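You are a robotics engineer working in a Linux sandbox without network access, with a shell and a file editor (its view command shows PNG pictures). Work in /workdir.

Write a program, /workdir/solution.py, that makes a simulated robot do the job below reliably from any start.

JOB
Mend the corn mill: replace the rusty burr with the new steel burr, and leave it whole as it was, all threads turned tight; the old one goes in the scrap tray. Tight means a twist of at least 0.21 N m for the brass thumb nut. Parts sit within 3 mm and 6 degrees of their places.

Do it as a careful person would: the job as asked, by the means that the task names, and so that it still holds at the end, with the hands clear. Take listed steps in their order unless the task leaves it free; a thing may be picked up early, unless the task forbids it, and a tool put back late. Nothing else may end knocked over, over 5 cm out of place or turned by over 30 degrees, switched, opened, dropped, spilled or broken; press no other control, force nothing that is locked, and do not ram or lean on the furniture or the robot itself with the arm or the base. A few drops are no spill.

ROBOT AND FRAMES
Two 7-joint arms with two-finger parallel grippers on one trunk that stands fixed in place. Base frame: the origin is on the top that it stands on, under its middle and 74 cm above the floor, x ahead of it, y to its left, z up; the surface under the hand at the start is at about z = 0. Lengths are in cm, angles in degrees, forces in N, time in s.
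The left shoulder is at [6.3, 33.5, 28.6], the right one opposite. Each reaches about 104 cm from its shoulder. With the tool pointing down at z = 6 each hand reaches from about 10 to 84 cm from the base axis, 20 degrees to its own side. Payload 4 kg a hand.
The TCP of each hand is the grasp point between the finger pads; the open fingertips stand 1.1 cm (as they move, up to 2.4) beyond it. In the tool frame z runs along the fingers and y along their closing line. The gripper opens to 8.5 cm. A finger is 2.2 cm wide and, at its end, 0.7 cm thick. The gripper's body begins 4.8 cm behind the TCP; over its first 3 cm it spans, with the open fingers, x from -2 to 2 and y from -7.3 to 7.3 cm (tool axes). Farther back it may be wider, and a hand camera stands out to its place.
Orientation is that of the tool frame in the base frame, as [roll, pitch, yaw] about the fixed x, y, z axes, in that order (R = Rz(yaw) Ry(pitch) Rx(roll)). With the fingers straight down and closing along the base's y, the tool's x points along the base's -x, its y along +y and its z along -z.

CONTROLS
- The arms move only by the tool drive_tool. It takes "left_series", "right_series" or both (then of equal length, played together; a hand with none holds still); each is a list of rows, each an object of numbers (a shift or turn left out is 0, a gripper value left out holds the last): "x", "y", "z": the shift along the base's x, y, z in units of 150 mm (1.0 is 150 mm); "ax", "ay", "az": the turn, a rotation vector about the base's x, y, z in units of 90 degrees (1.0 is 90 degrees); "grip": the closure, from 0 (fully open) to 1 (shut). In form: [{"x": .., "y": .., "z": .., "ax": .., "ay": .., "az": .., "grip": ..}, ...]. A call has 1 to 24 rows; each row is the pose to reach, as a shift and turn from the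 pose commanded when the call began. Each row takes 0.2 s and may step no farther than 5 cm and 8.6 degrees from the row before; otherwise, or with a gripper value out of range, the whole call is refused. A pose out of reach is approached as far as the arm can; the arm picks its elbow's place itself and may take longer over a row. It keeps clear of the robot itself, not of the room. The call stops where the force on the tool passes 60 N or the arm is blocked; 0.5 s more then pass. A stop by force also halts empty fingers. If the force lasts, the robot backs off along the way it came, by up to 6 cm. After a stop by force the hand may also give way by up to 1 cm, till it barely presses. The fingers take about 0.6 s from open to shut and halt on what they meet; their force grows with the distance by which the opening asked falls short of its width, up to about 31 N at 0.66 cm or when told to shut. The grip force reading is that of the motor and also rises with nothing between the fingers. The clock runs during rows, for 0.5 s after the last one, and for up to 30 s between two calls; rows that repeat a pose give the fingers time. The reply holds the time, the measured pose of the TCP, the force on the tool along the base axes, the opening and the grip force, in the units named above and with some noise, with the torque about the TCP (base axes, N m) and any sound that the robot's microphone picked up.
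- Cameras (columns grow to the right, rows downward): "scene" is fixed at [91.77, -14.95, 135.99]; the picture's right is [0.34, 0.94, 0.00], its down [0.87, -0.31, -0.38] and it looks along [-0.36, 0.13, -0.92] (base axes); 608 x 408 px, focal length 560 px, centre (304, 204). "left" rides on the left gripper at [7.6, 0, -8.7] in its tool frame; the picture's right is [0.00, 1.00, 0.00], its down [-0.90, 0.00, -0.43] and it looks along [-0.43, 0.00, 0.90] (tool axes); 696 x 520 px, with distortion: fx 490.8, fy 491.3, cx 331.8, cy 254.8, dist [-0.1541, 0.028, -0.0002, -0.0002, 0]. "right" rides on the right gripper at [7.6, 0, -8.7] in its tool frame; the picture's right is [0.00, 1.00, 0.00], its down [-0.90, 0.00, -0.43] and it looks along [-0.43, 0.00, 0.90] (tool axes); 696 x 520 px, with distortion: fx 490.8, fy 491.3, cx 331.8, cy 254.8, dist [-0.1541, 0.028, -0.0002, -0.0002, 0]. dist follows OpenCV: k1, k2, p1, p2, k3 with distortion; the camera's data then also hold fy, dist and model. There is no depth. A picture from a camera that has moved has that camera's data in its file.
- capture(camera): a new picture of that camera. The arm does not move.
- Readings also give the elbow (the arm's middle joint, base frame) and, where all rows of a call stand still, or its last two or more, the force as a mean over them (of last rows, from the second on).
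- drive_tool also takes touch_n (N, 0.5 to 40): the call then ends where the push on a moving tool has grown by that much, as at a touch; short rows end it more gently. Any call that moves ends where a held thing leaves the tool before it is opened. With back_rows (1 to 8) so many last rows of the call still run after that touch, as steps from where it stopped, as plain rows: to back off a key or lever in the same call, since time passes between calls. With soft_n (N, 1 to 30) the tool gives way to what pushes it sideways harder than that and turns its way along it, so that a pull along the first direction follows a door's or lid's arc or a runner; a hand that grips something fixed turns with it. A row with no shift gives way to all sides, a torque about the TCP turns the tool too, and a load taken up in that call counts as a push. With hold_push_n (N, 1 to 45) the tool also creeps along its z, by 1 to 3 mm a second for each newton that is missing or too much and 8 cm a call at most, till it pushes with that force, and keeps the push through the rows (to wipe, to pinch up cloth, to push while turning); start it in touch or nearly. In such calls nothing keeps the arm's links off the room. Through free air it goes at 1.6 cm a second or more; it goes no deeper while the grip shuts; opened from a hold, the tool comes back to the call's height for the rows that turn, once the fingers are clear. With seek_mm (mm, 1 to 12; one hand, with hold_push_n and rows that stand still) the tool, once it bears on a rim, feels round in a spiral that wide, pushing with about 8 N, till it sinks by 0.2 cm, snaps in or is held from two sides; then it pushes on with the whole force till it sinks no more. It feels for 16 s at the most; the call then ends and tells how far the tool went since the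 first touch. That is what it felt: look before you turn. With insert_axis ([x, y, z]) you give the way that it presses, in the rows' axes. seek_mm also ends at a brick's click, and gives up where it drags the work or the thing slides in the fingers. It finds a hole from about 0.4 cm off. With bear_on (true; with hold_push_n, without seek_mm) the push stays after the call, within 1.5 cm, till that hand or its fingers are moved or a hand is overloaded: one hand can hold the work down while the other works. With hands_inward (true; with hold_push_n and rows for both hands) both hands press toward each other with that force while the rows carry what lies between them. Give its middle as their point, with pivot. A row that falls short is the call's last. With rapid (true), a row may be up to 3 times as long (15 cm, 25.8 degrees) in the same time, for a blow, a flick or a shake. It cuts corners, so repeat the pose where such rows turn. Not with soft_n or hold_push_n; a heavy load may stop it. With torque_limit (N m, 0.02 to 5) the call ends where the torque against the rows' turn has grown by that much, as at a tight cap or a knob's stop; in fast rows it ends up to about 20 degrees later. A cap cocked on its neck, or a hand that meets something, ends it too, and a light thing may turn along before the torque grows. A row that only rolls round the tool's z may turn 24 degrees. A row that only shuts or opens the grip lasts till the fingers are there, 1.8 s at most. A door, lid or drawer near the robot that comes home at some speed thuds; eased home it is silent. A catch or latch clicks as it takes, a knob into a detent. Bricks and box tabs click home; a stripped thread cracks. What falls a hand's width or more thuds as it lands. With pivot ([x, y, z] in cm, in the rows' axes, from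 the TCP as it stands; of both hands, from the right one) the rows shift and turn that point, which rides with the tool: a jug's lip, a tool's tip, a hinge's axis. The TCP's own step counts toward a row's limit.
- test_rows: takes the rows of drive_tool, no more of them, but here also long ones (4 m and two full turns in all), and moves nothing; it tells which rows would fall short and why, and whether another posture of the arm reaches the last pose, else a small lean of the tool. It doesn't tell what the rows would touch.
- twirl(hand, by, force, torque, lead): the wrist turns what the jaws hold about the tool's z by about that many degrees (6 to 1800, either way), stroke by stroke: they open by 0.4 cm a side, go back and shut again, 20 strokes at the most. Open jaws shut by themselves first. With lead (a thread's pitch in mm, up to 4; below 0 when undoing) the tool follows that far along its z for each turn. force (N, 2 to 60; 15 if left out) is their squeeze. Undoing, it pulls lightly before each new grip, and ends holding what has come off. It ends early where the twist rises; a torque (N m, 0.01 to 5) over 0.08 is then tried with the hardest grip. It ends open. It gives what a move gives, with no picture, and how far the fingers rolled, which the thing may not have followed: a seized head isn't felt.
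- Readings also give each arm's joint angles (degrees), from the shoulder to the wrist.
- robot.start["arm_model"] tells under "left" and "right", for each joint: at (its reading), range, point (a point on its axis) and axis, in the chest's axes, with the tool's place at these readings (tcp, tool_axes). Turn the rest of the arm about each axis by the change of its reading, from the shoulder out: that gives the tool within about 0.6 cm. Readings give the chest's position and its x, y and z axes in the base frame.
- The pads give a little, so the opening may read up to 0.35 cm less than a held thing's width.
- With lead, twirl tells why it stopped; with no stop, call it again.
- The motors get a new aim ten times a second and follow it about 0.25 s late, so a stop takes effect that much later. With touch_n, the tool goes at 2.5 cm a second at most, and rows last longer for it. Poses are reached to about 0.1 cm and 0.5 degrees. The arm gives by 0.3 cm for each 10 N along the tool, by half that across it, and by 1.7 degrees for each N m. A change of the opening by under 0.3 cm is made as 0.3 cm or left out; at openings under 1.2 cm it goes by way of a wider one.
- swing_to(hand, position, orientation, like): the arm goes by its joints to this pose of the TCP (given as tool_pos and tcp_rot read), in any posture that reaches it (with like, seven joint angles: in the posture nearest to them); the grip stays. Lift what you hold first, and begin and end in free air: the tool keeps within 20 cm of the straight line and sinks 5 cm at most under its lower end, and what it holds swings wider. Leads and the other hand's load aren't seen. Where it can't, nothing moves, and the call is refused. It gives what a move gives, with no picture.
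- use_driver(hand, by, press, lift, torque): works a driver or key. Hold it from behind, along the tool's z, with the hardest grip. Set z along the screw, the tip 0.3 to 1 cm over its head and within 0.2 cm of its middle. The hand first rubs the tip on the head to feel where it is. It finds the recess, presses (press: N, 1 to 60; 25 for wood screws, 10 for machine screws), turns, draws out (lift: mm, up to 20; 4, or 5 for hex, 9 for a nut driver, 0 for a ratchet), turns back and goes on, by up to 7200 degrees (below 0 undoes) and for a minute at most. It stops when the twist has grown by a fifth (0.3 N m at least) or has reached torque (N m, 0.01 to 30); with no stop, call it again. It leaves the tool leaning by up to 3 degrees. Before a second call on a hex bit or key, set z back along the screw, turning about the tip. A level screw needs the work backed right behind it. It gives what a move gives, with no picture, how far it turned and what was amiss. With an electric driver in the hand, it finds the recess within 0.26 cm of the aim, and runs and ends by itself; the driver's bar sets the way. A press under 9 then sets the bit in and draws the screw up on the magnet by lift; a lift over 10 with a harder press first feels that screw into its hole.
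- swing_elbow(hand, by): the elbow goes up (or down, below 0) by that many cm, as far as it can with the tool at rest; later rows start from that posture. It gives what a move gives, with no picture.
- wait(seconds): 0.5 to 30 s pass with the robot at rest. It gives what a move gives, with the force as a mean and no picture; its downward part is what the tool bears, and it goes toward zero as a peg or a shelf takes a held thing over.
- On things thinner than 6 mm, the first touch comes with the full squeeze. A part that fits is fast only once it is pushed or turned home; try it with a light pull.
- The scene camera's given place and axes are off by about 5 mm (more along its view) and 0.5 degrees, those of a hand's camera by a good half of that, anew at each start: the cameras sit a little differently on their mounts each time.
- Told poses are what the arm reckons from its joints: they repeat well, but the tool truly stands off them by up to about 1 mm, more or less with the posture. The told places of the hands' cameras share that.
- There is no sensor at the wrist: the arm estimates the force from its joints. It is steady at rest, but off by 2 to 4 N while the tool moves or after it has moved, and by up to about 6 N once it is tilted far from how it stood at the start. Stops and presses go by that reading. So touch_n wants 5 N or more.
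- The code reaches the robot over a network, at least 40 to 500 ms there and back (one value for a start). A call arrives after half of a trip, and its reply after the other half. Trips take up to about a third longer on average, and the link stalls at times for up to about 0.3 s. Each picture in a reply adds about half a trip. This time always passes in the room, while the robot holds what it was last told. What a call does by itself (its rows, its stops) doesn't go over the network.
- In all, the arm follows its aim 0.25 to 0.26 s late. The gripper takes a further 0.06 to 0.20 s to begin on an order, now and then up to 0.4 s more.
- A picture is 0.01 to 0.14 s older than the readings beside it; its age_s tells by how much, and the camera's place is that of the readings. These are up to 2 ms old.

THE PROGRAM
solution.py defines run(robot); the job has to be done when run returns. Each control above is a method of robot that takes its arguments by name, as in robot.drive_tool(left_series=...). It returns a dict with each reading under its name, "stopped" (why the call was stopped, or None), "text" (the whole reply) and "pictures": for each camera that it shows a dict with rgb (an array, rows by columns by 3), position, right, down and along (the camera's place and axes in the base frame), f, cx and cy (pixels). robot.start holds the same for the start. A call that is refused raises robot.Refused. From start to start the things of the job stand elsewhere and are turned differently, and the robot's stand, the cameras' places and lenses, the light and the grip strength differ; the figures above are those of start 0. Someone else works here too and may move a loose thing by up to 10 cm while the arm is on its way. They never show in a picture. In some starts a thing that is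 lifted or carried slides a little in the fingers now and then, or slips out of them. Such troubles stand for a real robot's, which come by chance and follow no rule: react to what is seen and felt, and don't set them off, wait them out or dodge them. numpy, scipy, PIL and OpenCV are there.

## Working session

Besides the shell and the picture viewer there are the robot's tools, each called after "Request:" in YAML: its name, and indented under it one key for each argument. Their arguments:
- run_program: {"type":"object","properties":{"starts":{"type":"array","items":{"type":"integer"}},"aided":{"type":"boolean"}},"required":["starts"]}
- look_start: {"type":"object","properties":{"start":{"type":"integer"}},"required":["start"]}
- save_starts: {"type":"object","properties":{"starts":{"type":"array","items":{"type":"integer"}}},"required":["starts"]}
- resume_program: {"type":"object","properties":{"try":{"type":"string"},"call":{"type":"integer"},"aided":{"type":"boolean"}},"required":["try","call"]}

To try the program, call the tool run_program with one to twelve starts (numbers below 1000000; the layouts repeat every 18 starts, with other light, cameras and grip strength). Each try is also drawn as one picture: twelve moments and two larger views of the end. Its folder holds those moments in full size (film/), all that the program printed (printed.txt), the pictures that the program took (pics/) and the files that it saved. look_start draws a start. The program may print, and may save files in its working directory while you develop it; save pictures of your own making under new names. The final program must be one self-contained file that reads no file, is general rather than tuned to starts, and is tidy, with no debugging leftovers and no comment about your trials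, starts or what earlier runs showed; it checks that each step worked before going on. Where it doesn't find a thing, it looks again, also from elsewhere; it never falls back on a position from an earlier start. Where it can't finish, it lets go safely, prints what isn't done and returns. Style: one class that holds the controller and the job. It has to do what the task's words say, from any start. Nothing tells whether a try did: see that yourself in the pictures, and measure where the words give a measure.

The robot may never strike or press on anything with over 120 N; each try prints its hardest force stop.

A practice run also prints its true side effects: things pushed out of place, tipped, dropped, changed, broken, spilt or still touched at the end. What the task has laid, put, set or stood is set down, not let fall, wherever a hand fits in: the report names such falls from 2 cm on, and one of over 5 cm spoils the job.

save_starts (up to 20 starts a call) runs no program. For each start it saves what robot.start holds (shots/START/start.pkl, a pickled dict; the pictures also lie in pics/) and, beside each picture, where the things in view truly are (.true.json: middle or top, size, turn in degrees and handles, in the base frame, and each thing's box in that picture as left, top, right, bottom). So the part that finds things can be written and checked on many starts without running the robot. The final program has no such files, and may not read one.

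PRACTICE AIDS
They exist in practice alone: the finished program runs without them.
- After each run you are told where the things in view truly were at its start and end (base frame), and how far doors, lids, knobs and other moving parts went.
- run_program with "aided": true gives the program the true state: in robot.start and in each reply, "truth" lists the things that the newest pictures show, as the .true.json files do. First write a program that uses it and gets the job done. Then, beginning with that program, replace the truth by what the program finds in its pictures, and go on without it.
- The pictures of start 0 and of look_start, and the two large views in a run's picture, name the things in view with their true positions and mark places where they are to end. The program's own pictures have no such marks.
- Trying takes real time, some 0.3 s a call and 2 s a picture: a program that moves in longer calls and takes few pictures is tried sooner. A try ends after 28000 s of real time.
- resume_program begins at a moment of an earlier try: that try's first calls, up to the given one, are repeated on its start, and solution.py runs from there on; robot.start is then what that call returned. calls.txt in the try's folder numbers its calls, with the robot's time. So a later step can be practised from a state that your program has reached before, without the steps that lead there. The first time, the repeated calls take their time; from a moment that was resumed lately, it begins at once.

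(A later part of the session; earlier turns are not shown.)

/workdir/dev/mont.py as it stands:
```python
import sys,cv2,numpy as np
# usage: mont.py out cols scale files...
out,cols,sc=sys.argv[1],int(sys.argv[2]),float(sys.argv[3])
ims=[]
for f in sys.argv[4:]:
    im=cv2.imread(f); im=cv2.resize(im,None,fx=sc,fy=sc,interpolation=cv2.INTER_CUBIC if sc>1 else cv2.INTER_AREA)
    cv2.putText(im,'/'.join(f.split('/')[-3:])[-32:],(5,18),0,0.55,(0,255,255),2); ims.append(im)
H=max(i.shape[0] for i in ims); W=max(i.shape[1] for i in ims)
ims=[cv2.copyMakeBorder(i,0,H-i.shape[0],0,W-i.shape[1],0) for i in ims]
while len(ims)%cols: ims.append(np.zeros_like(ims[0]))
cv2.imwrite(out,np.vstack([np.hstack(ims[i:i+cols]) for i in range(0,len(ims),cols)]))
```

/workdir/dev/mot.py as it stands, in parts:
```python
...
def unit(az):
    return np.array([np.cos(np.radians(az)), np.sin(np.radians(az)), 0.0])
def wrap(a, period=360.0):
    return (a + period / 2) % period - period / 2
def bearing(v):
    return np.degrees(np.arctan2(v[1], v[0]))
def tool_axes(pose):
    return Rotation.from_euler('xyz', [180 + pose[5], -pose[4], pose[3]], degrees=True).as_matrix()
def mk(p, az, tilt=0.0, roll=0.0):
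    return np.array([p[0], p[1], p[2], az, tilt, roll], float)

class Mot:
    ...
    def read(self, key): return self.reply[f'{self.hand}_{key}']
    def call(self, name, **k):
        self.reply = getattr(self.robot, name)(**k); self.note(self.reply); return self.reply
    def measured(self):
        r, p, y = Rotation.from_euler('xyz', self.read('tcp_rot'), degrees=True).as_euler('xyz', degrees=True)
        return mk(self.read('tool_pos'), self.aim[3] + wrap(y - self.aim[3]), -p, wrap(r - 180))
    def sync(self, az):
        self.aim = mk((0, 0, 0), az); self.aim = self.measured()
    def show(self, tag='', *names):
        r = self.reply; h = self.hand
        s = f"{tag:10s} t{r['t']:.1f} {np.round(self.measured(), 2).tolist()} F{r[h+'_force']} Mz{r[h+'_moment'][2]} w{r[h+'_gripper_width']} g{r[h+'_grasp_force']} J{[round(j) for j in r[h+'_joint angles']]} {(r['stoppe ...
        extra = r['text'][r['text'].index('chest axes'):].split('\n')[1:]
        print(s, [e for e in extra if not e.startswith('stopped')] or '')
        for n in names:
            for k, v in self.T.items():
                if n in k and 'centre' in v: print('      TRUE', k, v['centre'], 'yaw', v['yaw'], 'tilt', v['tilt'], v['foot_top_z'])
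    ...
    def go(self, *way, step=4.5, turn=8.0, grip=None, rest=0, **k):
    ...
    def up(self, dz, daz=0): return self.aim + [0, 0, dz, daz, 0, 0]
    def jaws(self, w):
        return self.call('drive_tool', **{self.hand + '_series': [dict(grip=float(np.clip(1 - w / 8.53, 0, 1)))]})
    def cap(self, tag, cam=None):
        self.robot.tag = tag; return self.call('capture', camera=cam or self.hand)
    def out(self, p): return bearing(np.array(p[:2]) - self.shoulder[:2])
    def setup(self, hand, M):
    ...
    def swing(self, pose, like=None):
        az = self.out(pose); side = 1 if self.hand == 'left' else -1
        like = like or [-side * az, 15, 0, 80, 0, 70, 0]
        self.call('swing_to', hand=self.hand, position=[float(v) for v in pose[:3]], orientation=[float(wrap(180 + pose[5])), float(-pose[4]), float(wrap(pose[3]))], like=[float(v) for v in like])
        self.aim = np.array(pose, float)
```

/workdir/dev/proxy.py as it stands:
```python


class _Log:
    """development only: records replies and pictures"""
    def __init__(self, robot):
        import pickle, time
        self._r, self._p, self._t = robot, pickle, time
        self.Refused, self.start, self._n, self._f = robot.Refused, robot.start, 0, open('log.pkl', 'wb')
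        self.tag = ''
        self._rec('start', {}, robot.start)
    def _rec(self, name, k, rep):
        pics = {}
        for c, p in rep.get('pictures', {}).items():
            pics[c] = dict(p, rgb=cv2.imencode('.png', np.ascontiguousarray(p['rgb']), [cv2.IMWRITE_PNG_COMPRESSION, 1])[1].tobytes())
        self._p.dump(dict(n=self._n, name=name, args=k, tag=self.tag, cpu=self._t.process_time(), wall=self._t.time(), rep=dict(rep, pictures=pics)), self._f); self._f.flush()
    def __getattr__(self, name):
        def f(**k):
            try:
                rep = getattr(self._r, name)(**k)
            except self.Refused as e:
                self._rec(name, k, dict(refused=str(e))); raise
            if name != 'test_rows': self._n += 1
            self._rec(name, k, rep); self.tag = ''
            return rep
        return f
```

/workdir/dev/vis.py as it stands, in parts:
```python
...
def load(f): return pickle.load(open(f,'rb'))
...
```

```bash
cd /workdir; cat > dev/log.py <<'EOF'
import pickle, cv2, numpy as np, glob
def readlog(run):
    f=open(glob.glob(f'/workdir/runs/{run}*/log.pkl')[0],'rb'); out=[]
    while True:
        try: e=pickle.load(f)
        except Exception: break
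        out.append(e)
    return out
def pic(e,cam=None):
    P=e['rep']['pictures']; p=P[cam] if cam else list(P.values())[0]
    return dict(p,rgb=cv2.imdecode(np.frombuffer(p['rgb'],np.uint8),1))
def tagged(run): return {e['tag']:e for e in readlog(run) if e['tag']}
EOF
python3 -c "
import sys,time; sys.path.insert(0,'dev')
from log import *
for r in ['008','009','010','011']:
    L=readlog(r); print(r,time.ctime(L[0]['wall']),time.ctime(L[-1]['wall']),L[-1]['rep']['t'],[(e['name'][:5],e['rep']['t'],round(e['wall']-L[0]['wall'])) for e in L])
"
```

```text
Traceback (most recent call last):
  File "<string>", line 5, in <module>
    L=readlog(r); print(r,time.ctime(L[0]['wall']),time.ctime(L[-1]['wall']),L[-1]['rep']['t'],[(e['name'][:5],e['rep']['t'],round(e['wall']-L[0]['wall'])) for e in L])
                                                                             ~~~~~~~~~~~~^^^^^
KeyError: 't'
```

```bash
cd /workdir; python3 -c "
import sys,time; sys.path.insert(0,'dev')
from log import *
for r in ['008_start0','008_start10','008_start6','008_start16']:
    L=readlog(r); print(r,time.ctime(L[0]['wall']),time.ctime(L[-1]['wall']),[(e['name'][:5],e['rep'].get('t'),round(e['wall']-L[0]['wall'])) for e in L])
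print(L[-1]['rep'].keys(), L[-2]['rep'].keys(), L[-1]['rep']['text'])
"; cd runs;  python3 /workdir/dev/mont.py /workdir/view/a.png 3 0.9 $(for s in 0 10 6 16; do ls 008_start$s/pics/*.png | grep -v 000_ | sed -n '2p;4p;6p'; done)
```

```text
008_start0 Mon Dec 28 10:43:11 2026 Mon Dec 28 10:44:18 2026 [('start', 0.0, 0), ('drive', 3.1, 9), ('captu', None, 11), ('swing', 11.7, 33), ('captu', None, 36), ('drive', 14.1, 41), ('captu', None, 44), ('drive', 17.5, 51), ('captu', None, 54), ('drive', 20.8, 61), ('captu', None, 64), ('captu', None, 66)]
008_start10 Mon Dec 28 10:43:11 2026 Mon Dec 28 10:44:06 2026 [('start', 0.0, 0), ('drive', 1.5, 4), ('captu', None, 5), ('swing', 9.5, 27), ('captu', None, 29), ('drive', 11.5, 33), ('captu', None, 35), ('drive', 14.6, 43), ('captu', None, 45), ('drive', 17.8, 52), ('captu', None, 54), ('captu', None, 56)]
008_start6 Mon Dec 28 10:43:09 2026 Mon Dec 28 10:44:22 2026 [('start', 0.0, 0), ('drive', 4.8, 14), ('captu', None, 16), ('swing', 14.1, 40), ('captu', None, 42), ('drive', 16.4, 48), ('captu', None, 50), ('drive', 19.7, 57), ('captu', None, 59), ('drive', 23.0, 68), ('captu', None, 70), ('captu', None, 72)]
008_start16 Mon Dec 28 10:43:10 2026 Mon Dec 28 10:44:12 2026 [('start', 0.0, 0), ('drive', 3.5, 9), ('captu', None, 10), ('swing', 12.1, 33), ('captu', None, 35), ('drive', 14.1, 40), ('captu', None, 42), ('drive', 17.2, 50), ('captu', None, 52), ('drive', 20.3, 59), ('captu', None, 60), ('captu', None, 62)]
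dict_keys(['stopped', 'text', 'taken', 'truth', 'pictures']) dict_keys(['stopped', 'text', 'taken', 'truth', 'pictures']) taken
```

View /workdir/view/a.png

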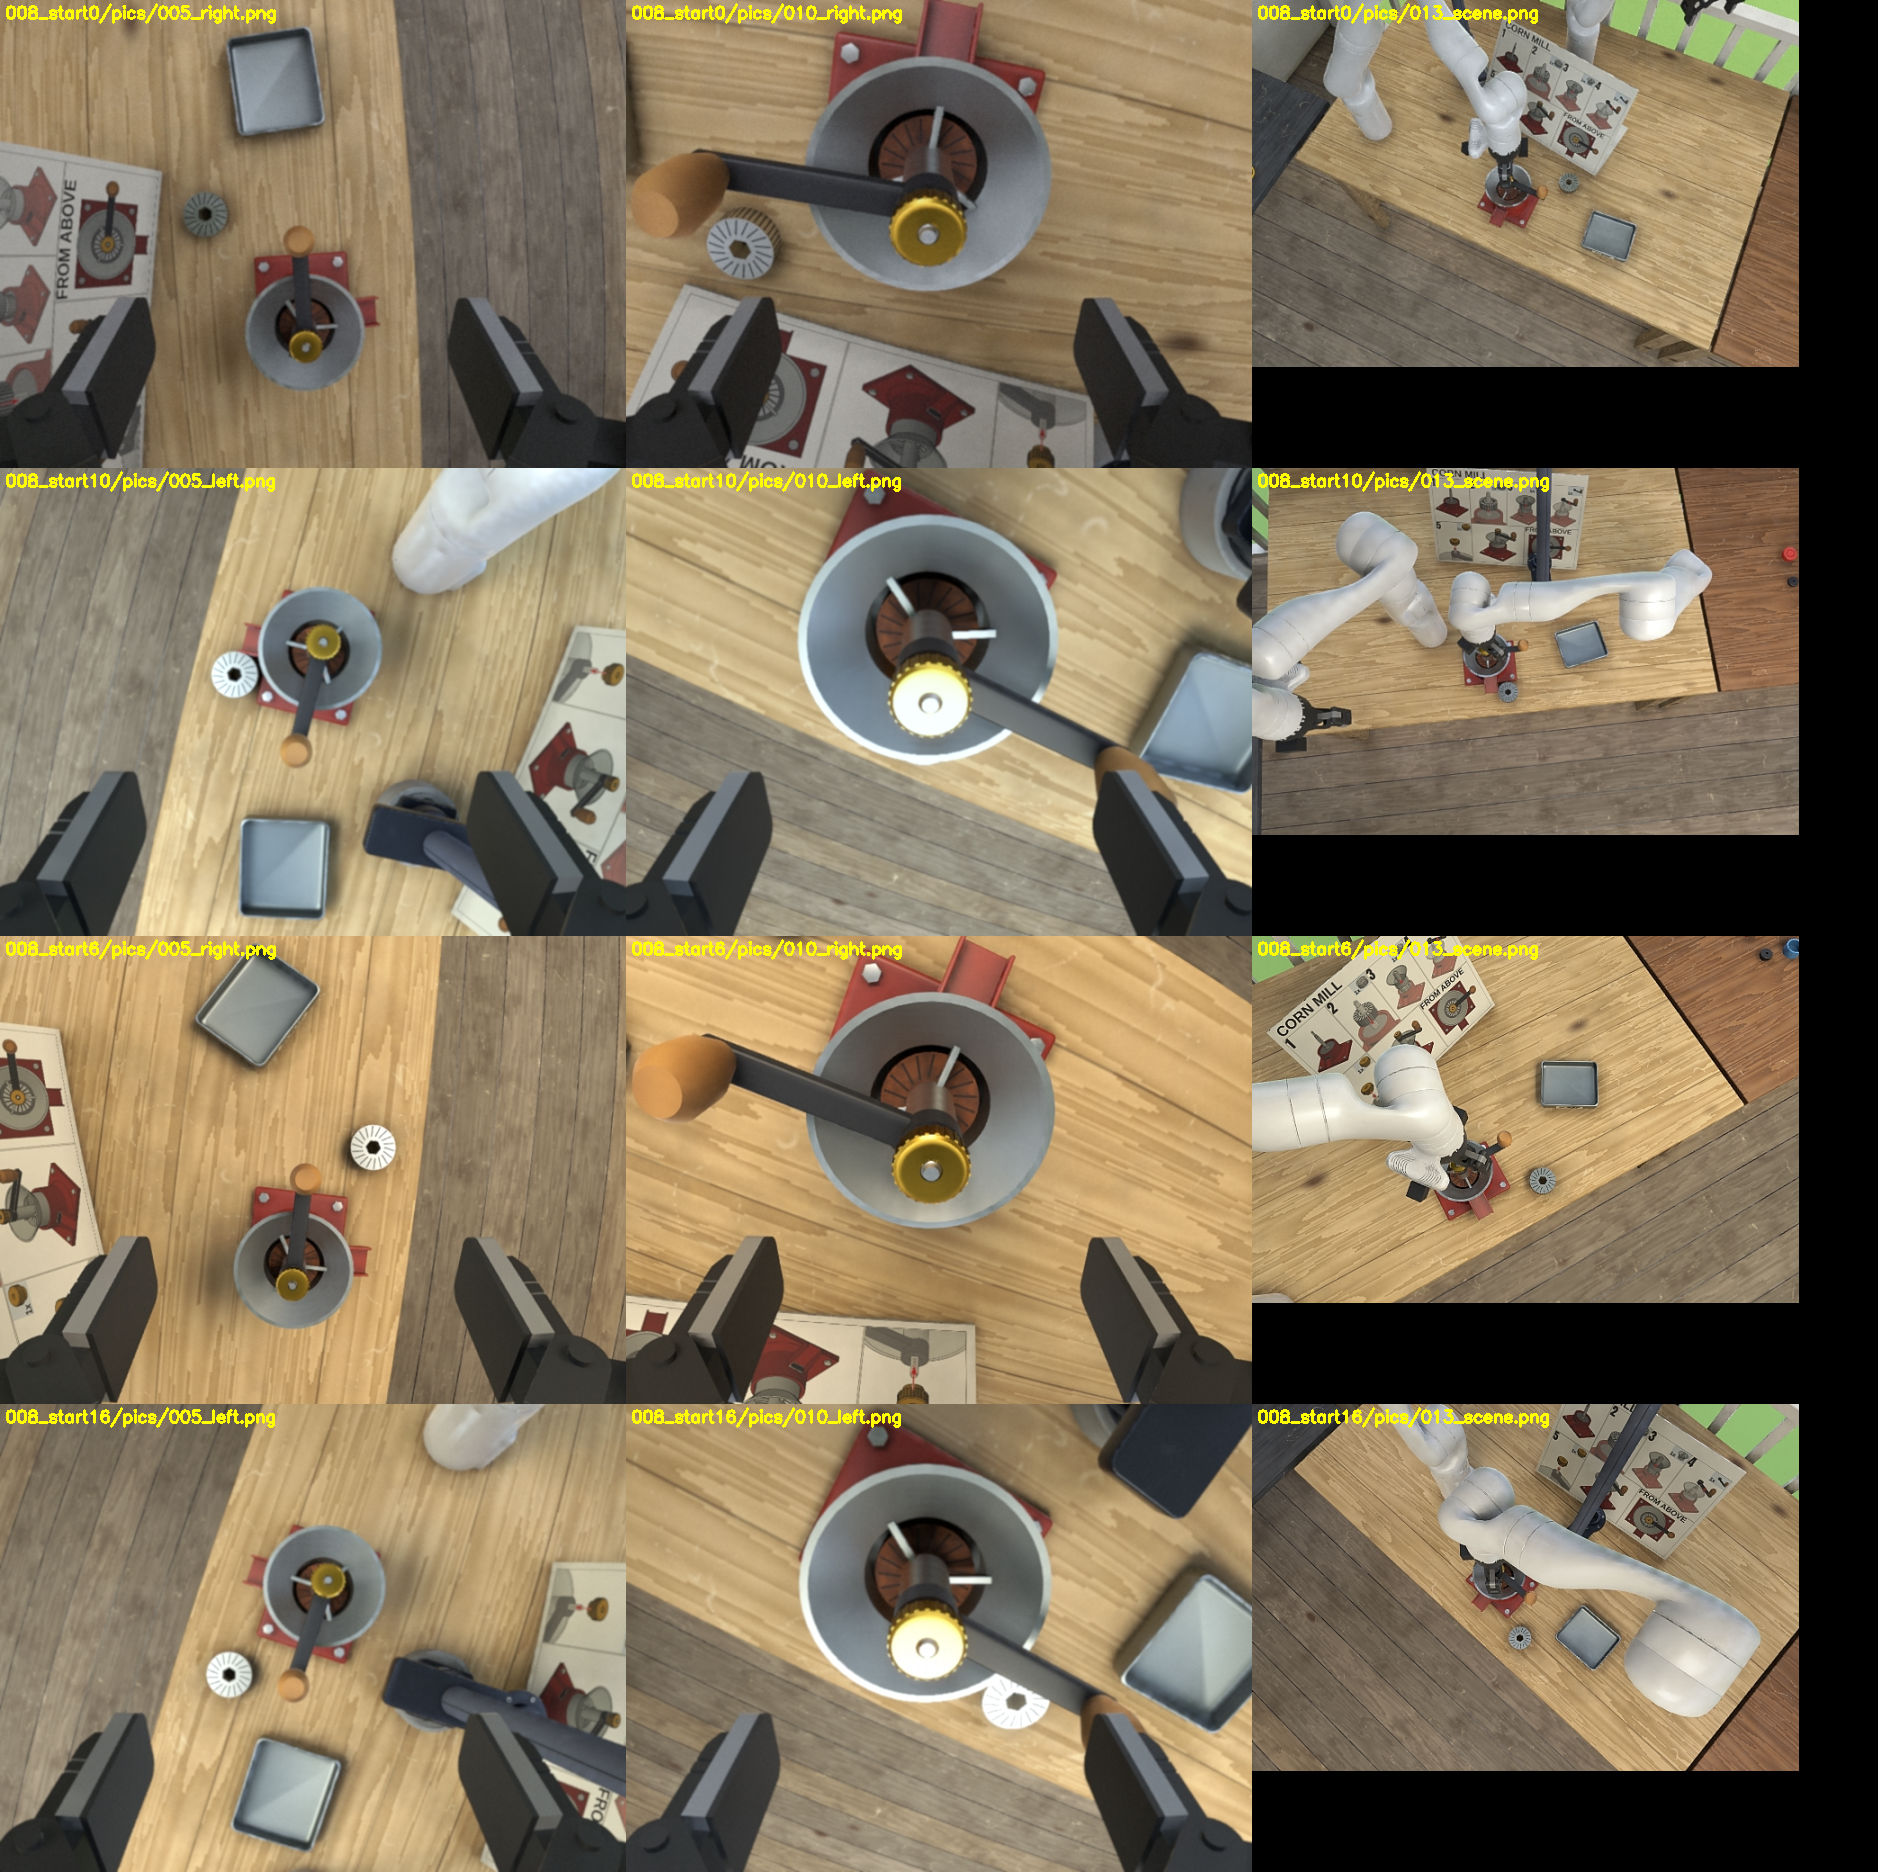

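```bash
cd /workdir
sed -i "s/self.reply = getattr(self.robot, name)(\*\*k); self.note(self.reply); return self.reply/rep = getattr(self.robot, name)(**k); self.note(rep)\n        if 't' in rep: self.reply = rep\n        return rep/" dev/mot.py
cat > dev/e9.py <<'EOF'

LEAN = 42.0
def hand_spheres(w):
    s = [(0, 0, -7, 2.3), (0, 0, -12, 4.2), (-4.3, 0, -10, 2.8), (8.1, 0, -9.8, 2.7), (0, 0, -18, 4.8), (0, 0, -24, 4.8), (0, 0, -31, 5.5)]
    for k in (-1, 1):
        s += [(0, k * (w / 2 + 0.2), 1.2, 1.2), (0, k * (w / 2 + 0.7), -0.6, 1.4), (0, k * (w / 2 + 1.6), -2.6, 1.8),
              (0, k * (w / 4 + 3.4), -5.5, 2.0), (0, k * 3, -7, 2.3), (6, k * 2.4, -15.3, 2.7)]
    return np.array(s, float)
def placed(sph, pose):
    return np.c_[sph[:, :3] @ tool_axes(pose).T + pose[:3], sph[:, 3]]
def gap(sph, posts):
    dr = np.hypot(sph[:, None, 0] - posts[:, 0], sph[:, None, 1] - posts[:, 1]) - posts[:, 2]
    dz = sph[:, None, 2] - posts[:, 3]
    return (np.where((dr > 0) & (dz > 0), np.hypot(dr, dz), np.maximum(dr, dz)) - sph[:, None, 3]).min()
def part_posts(name, p, yaw):
    u, v = unit(yaw), unit(yaw + 90)
    loc = {'nut': [(0, 0, 1.6, 1.8)], 'burr': [(0, 0, 2.8, 2.2)], 'old': [(0, 0, 2.8, 2.2)], 'hopper': [(0, 0, 6.2, 5.3), (0, 0, 1.4, 7.7)],
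           'crank': [(0, 0, 1.4, 1.6)] + [(x, 0, 1.0, 1.0) for x in (2.5, 4.2, 6, 7.7)] + [(10, 0, 1.4, 5.4)],
           'tray': [(x, y, 2.7, 2.5) for x in (-4.3, -1.4, 1.4, 4.3) for y in (-3.3, 0, 3.3)],
           'mill': [(0, 0, 5.6, 7), (0, 0, 0.8, 17.5), (0, -7, 2.2, 4.5)] + [(x, y, 2.4, 1.3) for x in (-4.5, -1.5, 1.5, 4.5) for y in (-4.5, 4.5)] + [(x, 0, 2.4, 1.3) for x in (-4.5, 4.5)]}[name]
    return [[*(p[:2] + x * u[:2] + y * v[:2]), r, p[2] + h] for x, y, r, h in loc]
LOADS = {'nut': [(0, 0, 1.0, 1.6)], 'burr': [(x, y, 1.1, 1.5) for x, y in ((1.6, 0), (-1.6, 0), (0, 1.6), (0, -1.6))],
         'hopper': [(4.5 * np.cos(a), 4.5 * np.sin(a), 4, 2) for a in np.arange(8) * np.pi / 4] + [(2.5 * np.cos(a), 2.5 * np.sin(a), 1.3, 1.5) for a in np.arange(6) * np.pi / 3],
         'crank': [(x, 0, 0.9, 1.4) for x in (0, 2.5, 5, 7.5, 10)] + [(10, 0, 4, 1.5)]}
LOADS['old'] = LOADS['burr']
NAMES = {'nut': 'brass thumb nut', 'crank': 'mill crank', 'hopper': 'mill hopper', 'old': 'rusty burr', 'burr': 'steel burr'}
SEAT = {'nut': 15.6, 'crank': 14.0, 'hopper': 6.2, 'old': 6.2, 'burr': 6.2}
OPEN = {'nut': 4.3, 'crank': 3.2, 'hopper': 4.0, 'old': 6.7, 'burr': 6.7}
def grasp_pose(name, p, az):
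    f = unit(az)
    if name == 'nut': return mk(p + [0, 0, 2.9], az)
    if name == 'crank': return mk(p - 2.8 * f + [0, 0, 2.55], az)
    if name == 'hopper': return mk(p + [0, 0, 7.8], az)
    return mk(p - 0.5 * f + [0, 0, 3.05], az, LEAN)

class Job(Mot):
    def true(self, name):
        t = self.T[NAMES[name]]; c = np.array(t['centre'], float); yaw = t['yaw']
        if name == 'crank':
            s = np.radians(t['tilt']); c = c - (4.9 * np.cos(s) + 2.7 * np.sin(s)) * unit(yaw) - [0, 0, 2.7 * np.cos(s) - 4.9 * np.sin(s)]
        else: c[2] -= {'nut': 0.9, 'hopper': 3.85}.get(name, 1.1)
        return c, yaw
    def posts(self, skip=()):
        P = list(self.fixed)
        for n, (p, yaw) in self.at.items():
            if n not in skip: P += part_posts(n, p, yaw)
        return np.array(P)
    def strain(self, pose):
        R = tool_axes(pose); w = pose[:3] - 31 * R[:, 2] - self.shoulder; d = np.linalg.norm(w)
        if not 25.5 < d < 72: return 1e3
        o = unit(bearing(w)); z = R[:, 2]; UP = np.array([0, 0, 1.])
        pitch = np.arcsin(w[2] / d) - np.arccos((d * d + 31.4 ** 2 - 42.1 ** 2) / (2 * d * 31.4))
        f = o * np.cos(pitch) + UP * np.sin(pitch); n = UP * np.cos(pitch) - o * np.sin(pitch)
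        bend = np.degrees(np.arccos(np.clip(z @ f, -1, 1))); back = np.degrees(np.arcsin(np.clip(z @ n, -1, 1)))
        rel = abs(wrap(pose[3] - bearing(w)))
        return (max(0, 33 - d) / 3) ** 2 + (max(0, d - 64) / 4) ** 2 + (max(0, bend - 90) / 10) ** 2 + (max(0, back + 8) / 15) ** 2 + (max(0, rel - 110) / 40) ** 2
    def unwind(self, pose, lim=185):
        pose = np.array(pose, float); o = self.out(pose)
        c = [a for a in o + wrap(pose[3] - o) + np.array([0, -360, 360]) if abs(a - o) <= lim]
        pose[3] = min(c, key=lambda a: abs(a - self.aim[3])); return pose
    def spheres(self, w):
        s = hand_spheres(w)
        return s if self.held is None else np.r_[s, self.load]
    def route(self, goal, start=None, margin=1.2):
        a = self.aim if start is None else start; P = self.posts(); P = P[P[:, 3] < 40]; S = self.spheres(self.read('gripper_width'))
        n = int(max(2, np.linalg.norm((goal - a)[:2]) / 1.5, np.linalg.norm((goal - a)[3:]) / 8))
        way = a + (goal - a) * np.linspace(0, 1, n + 1)[:, None]
        for q in way:
            s = placed(S, q); dr = np.maximum(np.hypot(s[:, None, 0] - P[:, 0], s[:, None, 1] - P[:, 1]) - P[:, 2], 0); r = s[:, None, 3] + margin
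            lift = np.where(dr < r, P[:, 3] + np.sqrt(np.maximum(r * r - dr * dr, 0)) - s[:, None, 2], 0).max()
            q[2] += max(lift, 0)
        hull = [0]
        while hull[-1] < n:
            i = hull[-1]; sl = (way[i + 1:, 2] - way[i, 2]) / np.arange(1, n - i + 1)
            hull.append(i + 1 + int(np.flatnonzero(sl >= sl.max() - 1e-6)[-1]))
        pts = [way[i] for i in hull]
        if pts[0][2] - a[2] < 0.05: pts = pts[1:]
        if pts[-1][2] - goal[2] > 0.05: pts.append(goal)
        return pts
    def passable(self, way):
        rep = self.robot.test_rows(**{self.hand + '_series': self.rows(way)})
        bad = rep.get(self.hand + ' hand would fall short')
        if bad: print('   test:', np.round(way[-1], 0).tolist(), bad[:150])
        return not bad
    def travel(self, goal, grip=None):
        goal = self.unwind(goal)
        if not self.go(*self.route(goal), grip=grip):
            self.show('travel failed'); raise RuntimeError('travel')
    def best_az(self, name, p, choices, w, extra=lambda az: 0, skip=()):
        P = self.posts(skip=(name,) + tuple(skip)); S = hand_spheres(w); C = []
        for az in choices:
            g = self.unwind(grasp_pose(name, p, az)); c = gap(placed(S, g), P)
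            C.append((self.strain(g) + self.strain(g + [0, 0, 10, 0, 0, 0]) + 3 * max(0, 2 - c) ** 2 + abs(g[3] - self.aim[3]) / 150 + extra(az), c, g))
        C.sort(key=lambda c: c[0])
        for cost, c, g in C[:6]:
            if self.passable(self.route(g + [0, 0, 10, 0, 0, 0]) + [g]):
                print('   az', name, round(g[3]), 'rel', round(g[3] - self.out(g)), 'cost', round(cost, 2), 'gap', round(c, 1)); return g
        raise RuntimeError('no azimuth')
    def choose_spots(self):
        M, yaw = self.M, self.yaw; u, v = unit(yaw), unit(yaw + 90); self.spot = {}; extra = []
        G = [M + a * u + b * v for a in np.arange(-26, 34, 2.) for b in np.arange(-10, 30, 2.)]
        for name in ('hopper', 'crank', 'nut'):
            P = np.array(list(self.posts()) + extra); best = None; B = self.at['burr'][0]
            for p in G:
                for az in ([yaw + 180 + k for k in range(-90, 91, 30)] if name == 'crank' else [self.out(p)]):
                    own = np.array(part_posts(name, p, az + 180))
                    c = (np.hypot(own[:, None, 0] - P[:, 0], own[:, None, 1] - P[:, 1]) - own[:, None, 2] - np.where(P[:, 3] > 30, P[:, 2] + 2, P[:, 2])).min()
                    edge = ((own[:, :2] - M[:2]) @ v[:2] - own[:, 2]).min() + 14
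                    if c < 1.0 or edge < 1.5: continue
                    nb = (np.hypot(*(own[:, :2] - B[:2]).T) - own[:, 2]).min() - 2.8
                    cost = np.linalg.norm(p - M) / 10 + 0.4 * max(0, 4.5 - c) ** 2 + 0.1 * max(0, 8 - edge) ** 2 + 0.05 * max(0, 9 - nb) ** 2
                    if best and cost > best[0]: continue
                    g = grasp_pose(name, p, az); cost += self.strain(g) + 2 * max(0, 2 - gap(placed(hand_spheres(OPEN[name]), g), P)) ** 2
                    if name == 'crank': cost += abs(az - yaw - 180) / 150
                    if best is None or cost < best[0]: best = (cost, p, az, own)
            self.spot[name] = best[1:3]; extra += best[3].tolist(); print('spot', name, np.round(best[1], 1), round(best[2]), round(best[0], 2))
    def take(self, name):
        p, yaw = self.at.pop(name); R = tool_axes(self.aim); self.held = name
        L = np.array(LOADS[name], float); w = p + L[:, :1] * unit(yaw) + L[:, 1:2] * unit(yaw + 90) + L[:, 2:3] * [0, 0, 1]
        self.load = np.c_[(w - self.aim[:3]) @ R, L[:, 3]]; self.off = (p - self.aim[:3]) @ R; self.dyaw = yaw - self.aim[3]
    def check(self, tag):
        self.show(tag, NAMES[self.held])
        if self.read('gripper_width') < 0.8: self.cap('lost'); self.cap('lost_scene', 'scene'); self.show('LOST', NAMES[self.held]); raise RuntimeError('lost')
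    def pick(self, name, g, tag):
        self.go(g + [0, 0, 2, 0, 0, 0], grip=OPEN[name]); self.go(g, step=1.0, touch_n=12); self.show('at ' + name, NAMES[name])
        self.jaws(0); self.take(name); self.cap(tag + '_grip'); self.check('gripped')
    def holding(self, p, az):
        q = self.aim.copy(); q[3] = az; q[:3] = p - tool_axes(q) @ self.off; return q
    def set_down(self, name, p, az, tag):
        g = self.unwind(self.holding(p, az)); self.travel(g + [0, 0, 3.5 if name == 'old' else 1.5, 0, 0, 0]); self.cap(tag + '_over'); self.check('over spot')
        self.go(g - [0, 0, 0.6, 0, 0, 0], step=0.5, touch_n=6); self.check('down')
        self.jaws(OPEN[name]); self.held = None; self.at[name] = (p, self.aim[3] + self.dyaw)
        self.go(self.up(7)); self.cap(tag + '_left'); self.show('left', NAMES[name])
    def lift_off(self, name):
        self.go(self.up(19.0 - SEAT[name]), step=1.5); self.cap(name + '_lifted'); self.check('lifted')
    def fetch(self, name, choices=None):
        p, yaw = self.at[name]
        g = self.best_az(name, p, choices(yaw), OPEN[name] + 0.6)
        self.travel(g + [0, 0, 7, 0, 0, 0], grip=OPEN[name] + 1); self.cap(name + '_look'); p2, yaw2 = self.true(name); p2[2] = 0
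        self.show('look', NAMES[name])
        if np.linalg.norm(p2 - p) > 1.0:
            print('MOVED', name, p, p2); self.at[name] = (p2, yaw2); return self.fetch(name, choices)
        self.at[name] = (p2, yaw2); g = self.unwind(grasp_pose(name, p2, yaw2 + 180 if name == 'crank' else g[3]))
        if name == 'crank': g[2] = 2.6
        self.pick(name, g, name + '_fetch')
    def over_spindle(self, name, period, az0):
        def goal(z):
            p, yaw = self.true(name); m = self.measured(); R = tool_axes(m); self.off = (p - m[:3]) @ R; self.dyaw = yaw - m[3]
            az = az0 + (wrap(self.yaw - self.dyaw - az0, period) if period else 0)
            return self.unwind(self.holding(self.M + [0, 0, z], az))
        self.travel(goal(18.8)); self.cap(name + '_hover'); self.check('hover')
        g = goal(18.0)
        if name == 'crank': g[4] -= 0
        self.go(g, step=1); self.cap(name + '_hover2'); self.check('hover2')
    def bottom(self): m = self.measured(); return (m[:3] + tool_axes(m) @ self.off)[2]
    def insert(self, name, seat):
        for k in range(5):
            self.go(self.up(seat - 0.4 - self.bottom()), step=0.6, touch_n=8); self.check(f'down {self.bottom():.2f}')
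            if self.bottom() < seat + 0.2: break
            self.cap(f'{name}_stuck{k}')
            self.go(self.aim, rest=3, hold_push_n=10, seek_mm=2.5, insert_axis=[0, 0, -1]); self.sync(self.aim[3]); self.check(f'seek {self.bottom():.2f}')
            if self.bottom() < seat + 0.2: break
        self.cap(name + '_seated')
    def release(self, name):
        self.jaws(OPEN[name]); self.held = None; self.at[name] = (self.M + [0, 0, SEAT[name]], self.yaw)
        self.go(self.up(7)); self.cap(name + '_done'); self.show('released', NAMES[name])
    def run(self):
        T = self.T; self.M = M = np.array(T['mill hopper']['centre']) * [1, 1, 0]; self.yaw = yaw = T['mill hopper']['yaw']; self.held = None
        self.setup('left' if yaw > 80 else 'right', M)
        c = M + 8 * unit(yaw); self.swing(mk(c + [0, 0, 46], self.out(c), 25)); self.cap('survey')
        self.fixed = [[6, 33, 7, 99], [6, -33, 7, 99], [-1, 0, 4, 99], [2, 0, 7, 15]] + part_posts('mill', M, yaw)
        L = T['leaflet']; c = np.array(L['centre']); u, v = unit(L['yaw']), unit(L['yaw'] + 90)
        self.fixed += [[*(c + a * u + (b - 9.65 + 1.5) * v)[:2], 1.8, min(26.5, 2 * b + 4)] for a in np.arange(-20, 21, 2.5) for b in np.arange(0, 17, 2.5)]
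        self.at = {n: (M + [0, 0, SEAT[n]], yaw) for n in ('nut', 'crank', 'hopper', 'old')}; self.at['burr'] = self.true('burr')
        self.at['tray'] = (np.array(T['scrap']['top']) * [1, 1, 0], T['scrap']['yaw'])
        self.choose_spots()
        o = self.out(M)
        for tag, p in [('cal0', mk(M + [0, 0, 27], o)), ('cal1', mk(M + [0, 0, 24], o - 75)), ('cal2', mk(M + [0, 0, 23], o - 150))]:
            self.go(p, grip=4.3 if tag == 'cal2' else None); self.cap(tag)
        self.go(grasp_pose('nut', M + [0, 0, 15.6], o - 150), step=1.5); self.show('at nut')
        turned = 0
        while True:
            self.jaws(0)
            if turned == 0: self.cap('nut_first')
            self.go(self.up(0.1, 300), turn=20); turned += 300; self.show(f'turned {turned}', 'nut')
            if turned >= 2300:
                if self.go(self.up(0.7), step=0.25, touch_n=7): break
                self.go(self.up(-0.1))
            if turned > 3400: raise RuntimeError('nut')
            self.jaws(3.9); self.go(self.up(0, -300), turn=24); self.show('back')
        self.at['nut'] = (self.aim[:3] - [0, 0, 2.9], 0); self.take('nut'); self.go(self.up(2)); self.cap('nut_lifted'); self.check('lifted')
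        p = self.spot['nut'][0]; g = self.best_az('nut', p, np.arange(0, 360, 15), 4.5); self.set_down('nut', p, g[3], 'nut_park')
        # crank
        g = self.unwind(grasp_pose('crank', M + [0, 0, 13.85], yaw + 180)); print(self.passable(self.route(g + [0, 0, 7, 0, 0, 0]) + [g]))
        self.travel(g + [0, 0, 7, 0, 0, 0], grip=4); self.cap('crank_pre'); self.pick('crank', g, 'crank_off'); self.lift_off('crank')
        self.set_down('crank', *self.spot['crank'], 'crank_park')
        # hopper
        g = self.best_az('hopper', M + [0, 0, 6.2], np.arange(0, 360, 15), 4, skip=('old',))
        self.travel(g + [0, 0, 8, 0, 0, 0], grip=4); self.cap('hopper_pre'); self.pick('hopper', g, 'hopper_off'); self.lift_off('hopper')
        p = self.spot['hopper'][0]; g = self.best_az('hopper', p, np.arange(0, 360, 15), 4.5); self.set_down('hopper', p, g[3], 'hopper_park')
        # old burr
        fixed = self.fixed; self.fixed = [f for f in fixed if np.hypot(f[0] - M[0], f[1] - M[1]) > 0.1]
        g = self.best_az('old', M + [0, 0, 6.2], np.arange(0, 360, 10), 6.7); self.fixed = fixed; burr_az = g[3]
        self.travel(g + [0, 0, 12, 0, 0, 0], grip=6.7); self.cap('old_pre'); self.pick('old', g, 'old_off'); self.lift_off('old')
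        p = np.array(T['scrap']['top'], float); self.at['tray'] = (p * [1, 1, 0], T['scrap']['yaw'])
        g = self.best_az('old', p, np.arange(0, 360, 10), 6.7, skip=('tray',)); self.set_down('old', p, g[3], 'old_tray')
        # new burr
        self.fetch('burr', lambda y: np.arange(0, 360, 10)); self.over_spindle('burr', 60, burr_az); self.insert('burr', 6.2); self.release('burr')
        self.fetch('hopper', lambda y: np.arange(0, 360, 15)); self.over_spindle('hopper', 120, self.out(M)); self.insert('hopper', 6.2); self.release('hopper')
        self.fetch('crank', lambda y: [y + 180]); self.over_spindle('crank', 360, yaw + 180); self.insert('crank', 13.9); self.release('crank')
        self.fetch('nut', lambda y: np.arange(0, 360, 15)); self.over_spindle('nut', 0, o + 150); self.insert('nut', 16.35)
        for k in range(6):
            ok = self.go(self.up(-0.1, -300), turn=20, torque_limit=0.2); self.show(f'in {k}', 'nut')
            self.jaws(3.9)
            self.go(mk(self.aim, o + (150 if k < 5 else 60)), turn=24)
            if not ok: break
            if k < 5: self.jaws(0)
        self.cap('nut_snug')
        for k in range(3):
            r = self.call('twirl', hand=self.hand, by=720, force=20, torque=0.3, lead=1.25); self.sync(self.aim[3]); self.show('twirl', 'nut', 'crank'); print(r['stopped'])
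            if r['stopped']: break
        self.go(self.up(7)); self.cap('end'); self.show('end', 'nut', 'crank', 'hopper', 'burr')

def run(robot):
    J = Job(_Log(robot))
    try: J.run()
    except RuntimeError as e: print('FAILED', e)
EOF
cat > dev/dry.py <<'EOF'
"""kinematic-free dry run to catch python errors"""
import sys,pickle,json,numpy as np,time
from scipy.spatial.transform import Rotation
s=int(sys.argv[1]); src=open('/workdir/solution.py').read(); G={}; exec(compile(src,'solution.py','exec'),G)
class R:
    class Refused(Exception): pass
    def __init__(self):
        self.start=pickle.load(open(f'/workdir/shots/{s}/start.pkl','rb')); T={}
        for c in ['left','right','scene']:
            for t in json.load(open(f'/workdir/shots/{s}/pics/000_{c}.true.json'))['things']: T[t['name']]=t
        T.setdefault('leaflet',dict(name='leaflet',centre=[-22,-7,13],yaw=85,tilt=0,foot_top_z=[0,26]))
        self.start['truth']=list(T.values()); self.st={k:v for k,v in self.start.items() if k not in('pictures','truth')}; self.st['pictures']={}
    def drive_tool(self,**k):
        for h in('left','right'):
            rows=k.get(h+'_series')
            if not rows: continue
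            assert len(rows)<=24
            V=np.array([[r.get(a,0) for a in('x','y','z','ax','ay','az')] for r in [{}]+rows]); d=np.diff(V,axis=0)
            assert np.linalg.norm(d[:,:3],axis=1).max()*15<=5, 'step'
            a=np.linalg.norm(d[:,3:],axis=1).max()*90
            if a>8.6 and np.abs(d[:,3:5]).max()>0: print('turn step',a)
            self.st[h+'_tool_pos']=list(np.array(self.st[h+'_tool_pos'])+V[-1,:3]*15)
            self.st[h+'_tcp_rot']=list((Rotation.from_rotvec(V[-1,3:]*90,degrees=True)*Rotation.from_euler('xyz',self.st[h+'_tcp_rot'],degrees=True)).as_euler('xyz',degrees=True))
            if 'grip' in rows[-1]: self.st[h+'_gripper_width']=max(3,8.53*(1-rows[-1]['grip']))
        self.st['t']+=0.2*len(rows or k['left_series'])+0.7
        return dict(self.st)
    def swing_to(self,hand,position,orientation,like=None):
        self.st[hand+'_tool_pos']=position; self.st[hand+'_tcp_rot']=orientation; return dict(self.st)
    def capture(self,camera): return dict(stopped=None,text='',pictures={})
    def test_rows(self,**k): return dict(stopped=None,text='',pictures={})
    def twirl(self,**k): return dict(self.st,stopped='x')
import os; os.chdir('/tmp'); t=time.process_time()
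G['Job'].true=lambda self,n:(self.at[n][0].copy(),self.at[n][1]) if n in self.at else ((self.aim[:3]+G['tool_axes'](self.aim)@self.off,self.aim[3]+self.dyaw) if self.held else (np.array(self.T['steel burr']['centre'])*[1,1,0],10))
G['run'](R()); print('cpu',time.process_time()-t)
EOF
cat dev/mot.py dev/proxy.py dev/e9.py > solution.py; for s in 1 10 16 0 6; do python3 dev/dry.py $s 2>&1 | grep -E "spot |  az|cpu|Error|FAILED|turn step|^end|line " | grep -v "over spot" | cut -c1-100; done
```

```text
spot hopper [43. -9.  0.] 34 1.8
spot crank [ 57. -17.   0.] 270 2.32
spot nut [ 33. -15.   0.] 35 1.73
   az nut 150 rel 115 cost 0.1 gap 2.9
   az hopper -90 rel -100 cost 9.72 gap 0.2
   az hopper -75 rel -109 cost 0.1 gap 6.9
   az old -70 rel -81 cost 0.04 gap 4.5
   az old -70 rel -80 cost 0.0 gap 6.5
   az burr 100 rel 105 cost 1.56 gap 1.9
   az hopper -75 rel -109 cost 0.1 gap 6.9
   az crank -90 rel -111 cost 0.8 gap 4.2
   az nut 150 rel 115 cost 0.24 gap 2.9
end        t258.9 [43.0, -27.0, 25.25, 70.04, -0.0, -0.0] F[-0.2, -0.1, 0.0] Mz0.0 w3.89999999999999
cpu 0.5668806699999999
spot hopper [ -3. -17.   0.] -100 2.72
spot crank [25. -1.  0.] 270 4.44
spot nut [ 23. -31.   0.] -75 2.28
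   az nut 30 rel 105 cost 1.97 gap 2.6
   az hopper -90 rel -12 cost 9.72 gap 0.2
   az hopper -90 rel 10 cost 0.0 gap 2.3
   az old -130 rel -52 cost 0.27 gap 3.6
   az old -150 rel -80 cost 2.23 gap 1.8
   az burr -150 rel -84 cost 5.93 gap 0.6
   az hopper -135 rel -35 cost 0.03 gap 4.8
   az crank -90 rel -31 cost 0.49 gap 1.7
   az nut -90 rel -15 cost 1.69 gap 2.6
end        t238.1 [17.0, -17.0, 25.25, -18.04, -0.0, 0.0] F[0.0, -0.1, -0.1] Mz-0.01 w3.899999999999
cpu 0.49260478900000004
spot hopper [ -3. -17.   0.] -100 2.96
spot crank [ 21. -25.   0.] 330 2.32
spot nut [ 25. -19.   0.] -70 3.2
   az nut 45 rel 115 cost 0.33 gap 1.8
   az hopper -30 rel 45 cost 9.72 gap 0.2
   az hopper -30 rel 70 cost 0.0 gap 2.3
   az old -130 rel -55 cost 0.67 gap 3.6
   az old -180 rel -116 cost 2.7 gap 4.5
   az burr -130 rel -74 cost 0.33 gap 2.6
   az hopper -105 rel -5 cost 0.03 gap 2.9
   az crank -30 rel 48 cost 0.5 gap 2.8
   az nut -90 rel -20 cost 0.0 gap 2.3
end        t242.7 [17.0, -7.0, 25.25, -15.2, -0.0, 0.0] F[0.1, 0.1, 0.1] Mz0.01 w3.8999999999999995 
cpu 0.5034002
spot hopper [24. -7.  0.] 56 1.94
spot crank [ 32.5 -21.2   0. ] 255 3.97
spot nut [29.7  4.3  0. ] 58 1.62
   az nut 180 rel 122 cost 0.24 gap 2.1
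   az hopper -75 rel -115 cost 9.96 gap 0.2
   az hopper -60 rel -116 cost 0.15 gap 8.1
   az old -50 rel -91 cost 0.09 gap 5.2
   az old 0 rel -44 cost 0.33 gap 5.9
   az burr 120 rel 68 cost 0.8 gap 2.4
   az hopper -30 rel -86 cost 0.03 gap 8.6
   az crank -105 rel -134 cost 2.28 gap 5.1
   az nut -75 rel -133 cost 1.1 gap 1.9
end        t262.7 [42.4, -2.8, 25.25, 100.38, -0.0, 0.0] F[0.0, 0.0, 0.0] Mz0.01 w3.8999999999999995
cpu 0.51326526
spot hopper [ 35. -21.   0.] 24 1.9
spot crank [ 59. -13.   0.] 150 2.0
spot nut [ 49. -13.   0.] 26 1.46
   az nut 135 rel 109 cost 0.15 gap 2.2
   az hopper 120 rel 112 cost 9.93 gap 0.2
   az hopper 120 rel 96 cost 0.0 gap 9.5
   az old 100 rel 93 cost 0.18 gap 5.4
   az old 50 rel 39 cost 0.33 gap 6.1
   az burr 50 rel 52 cost 0.0 gap 2.5
   az hopper 105 rel 81 cost 0.03 gap 9.0
   az crank 150 rel 131 cost 1.65 gap 2.6
   az nut 135 rel 109 cost 0.3 gap 2.2
end        t238.9 [53.0, -27.0, 25.25, 67.92, -0.0, 0.0] F[0.0, 0.0, 0.1] Mz0.01 w3.8999999999999995
cpu 0.54289582
```

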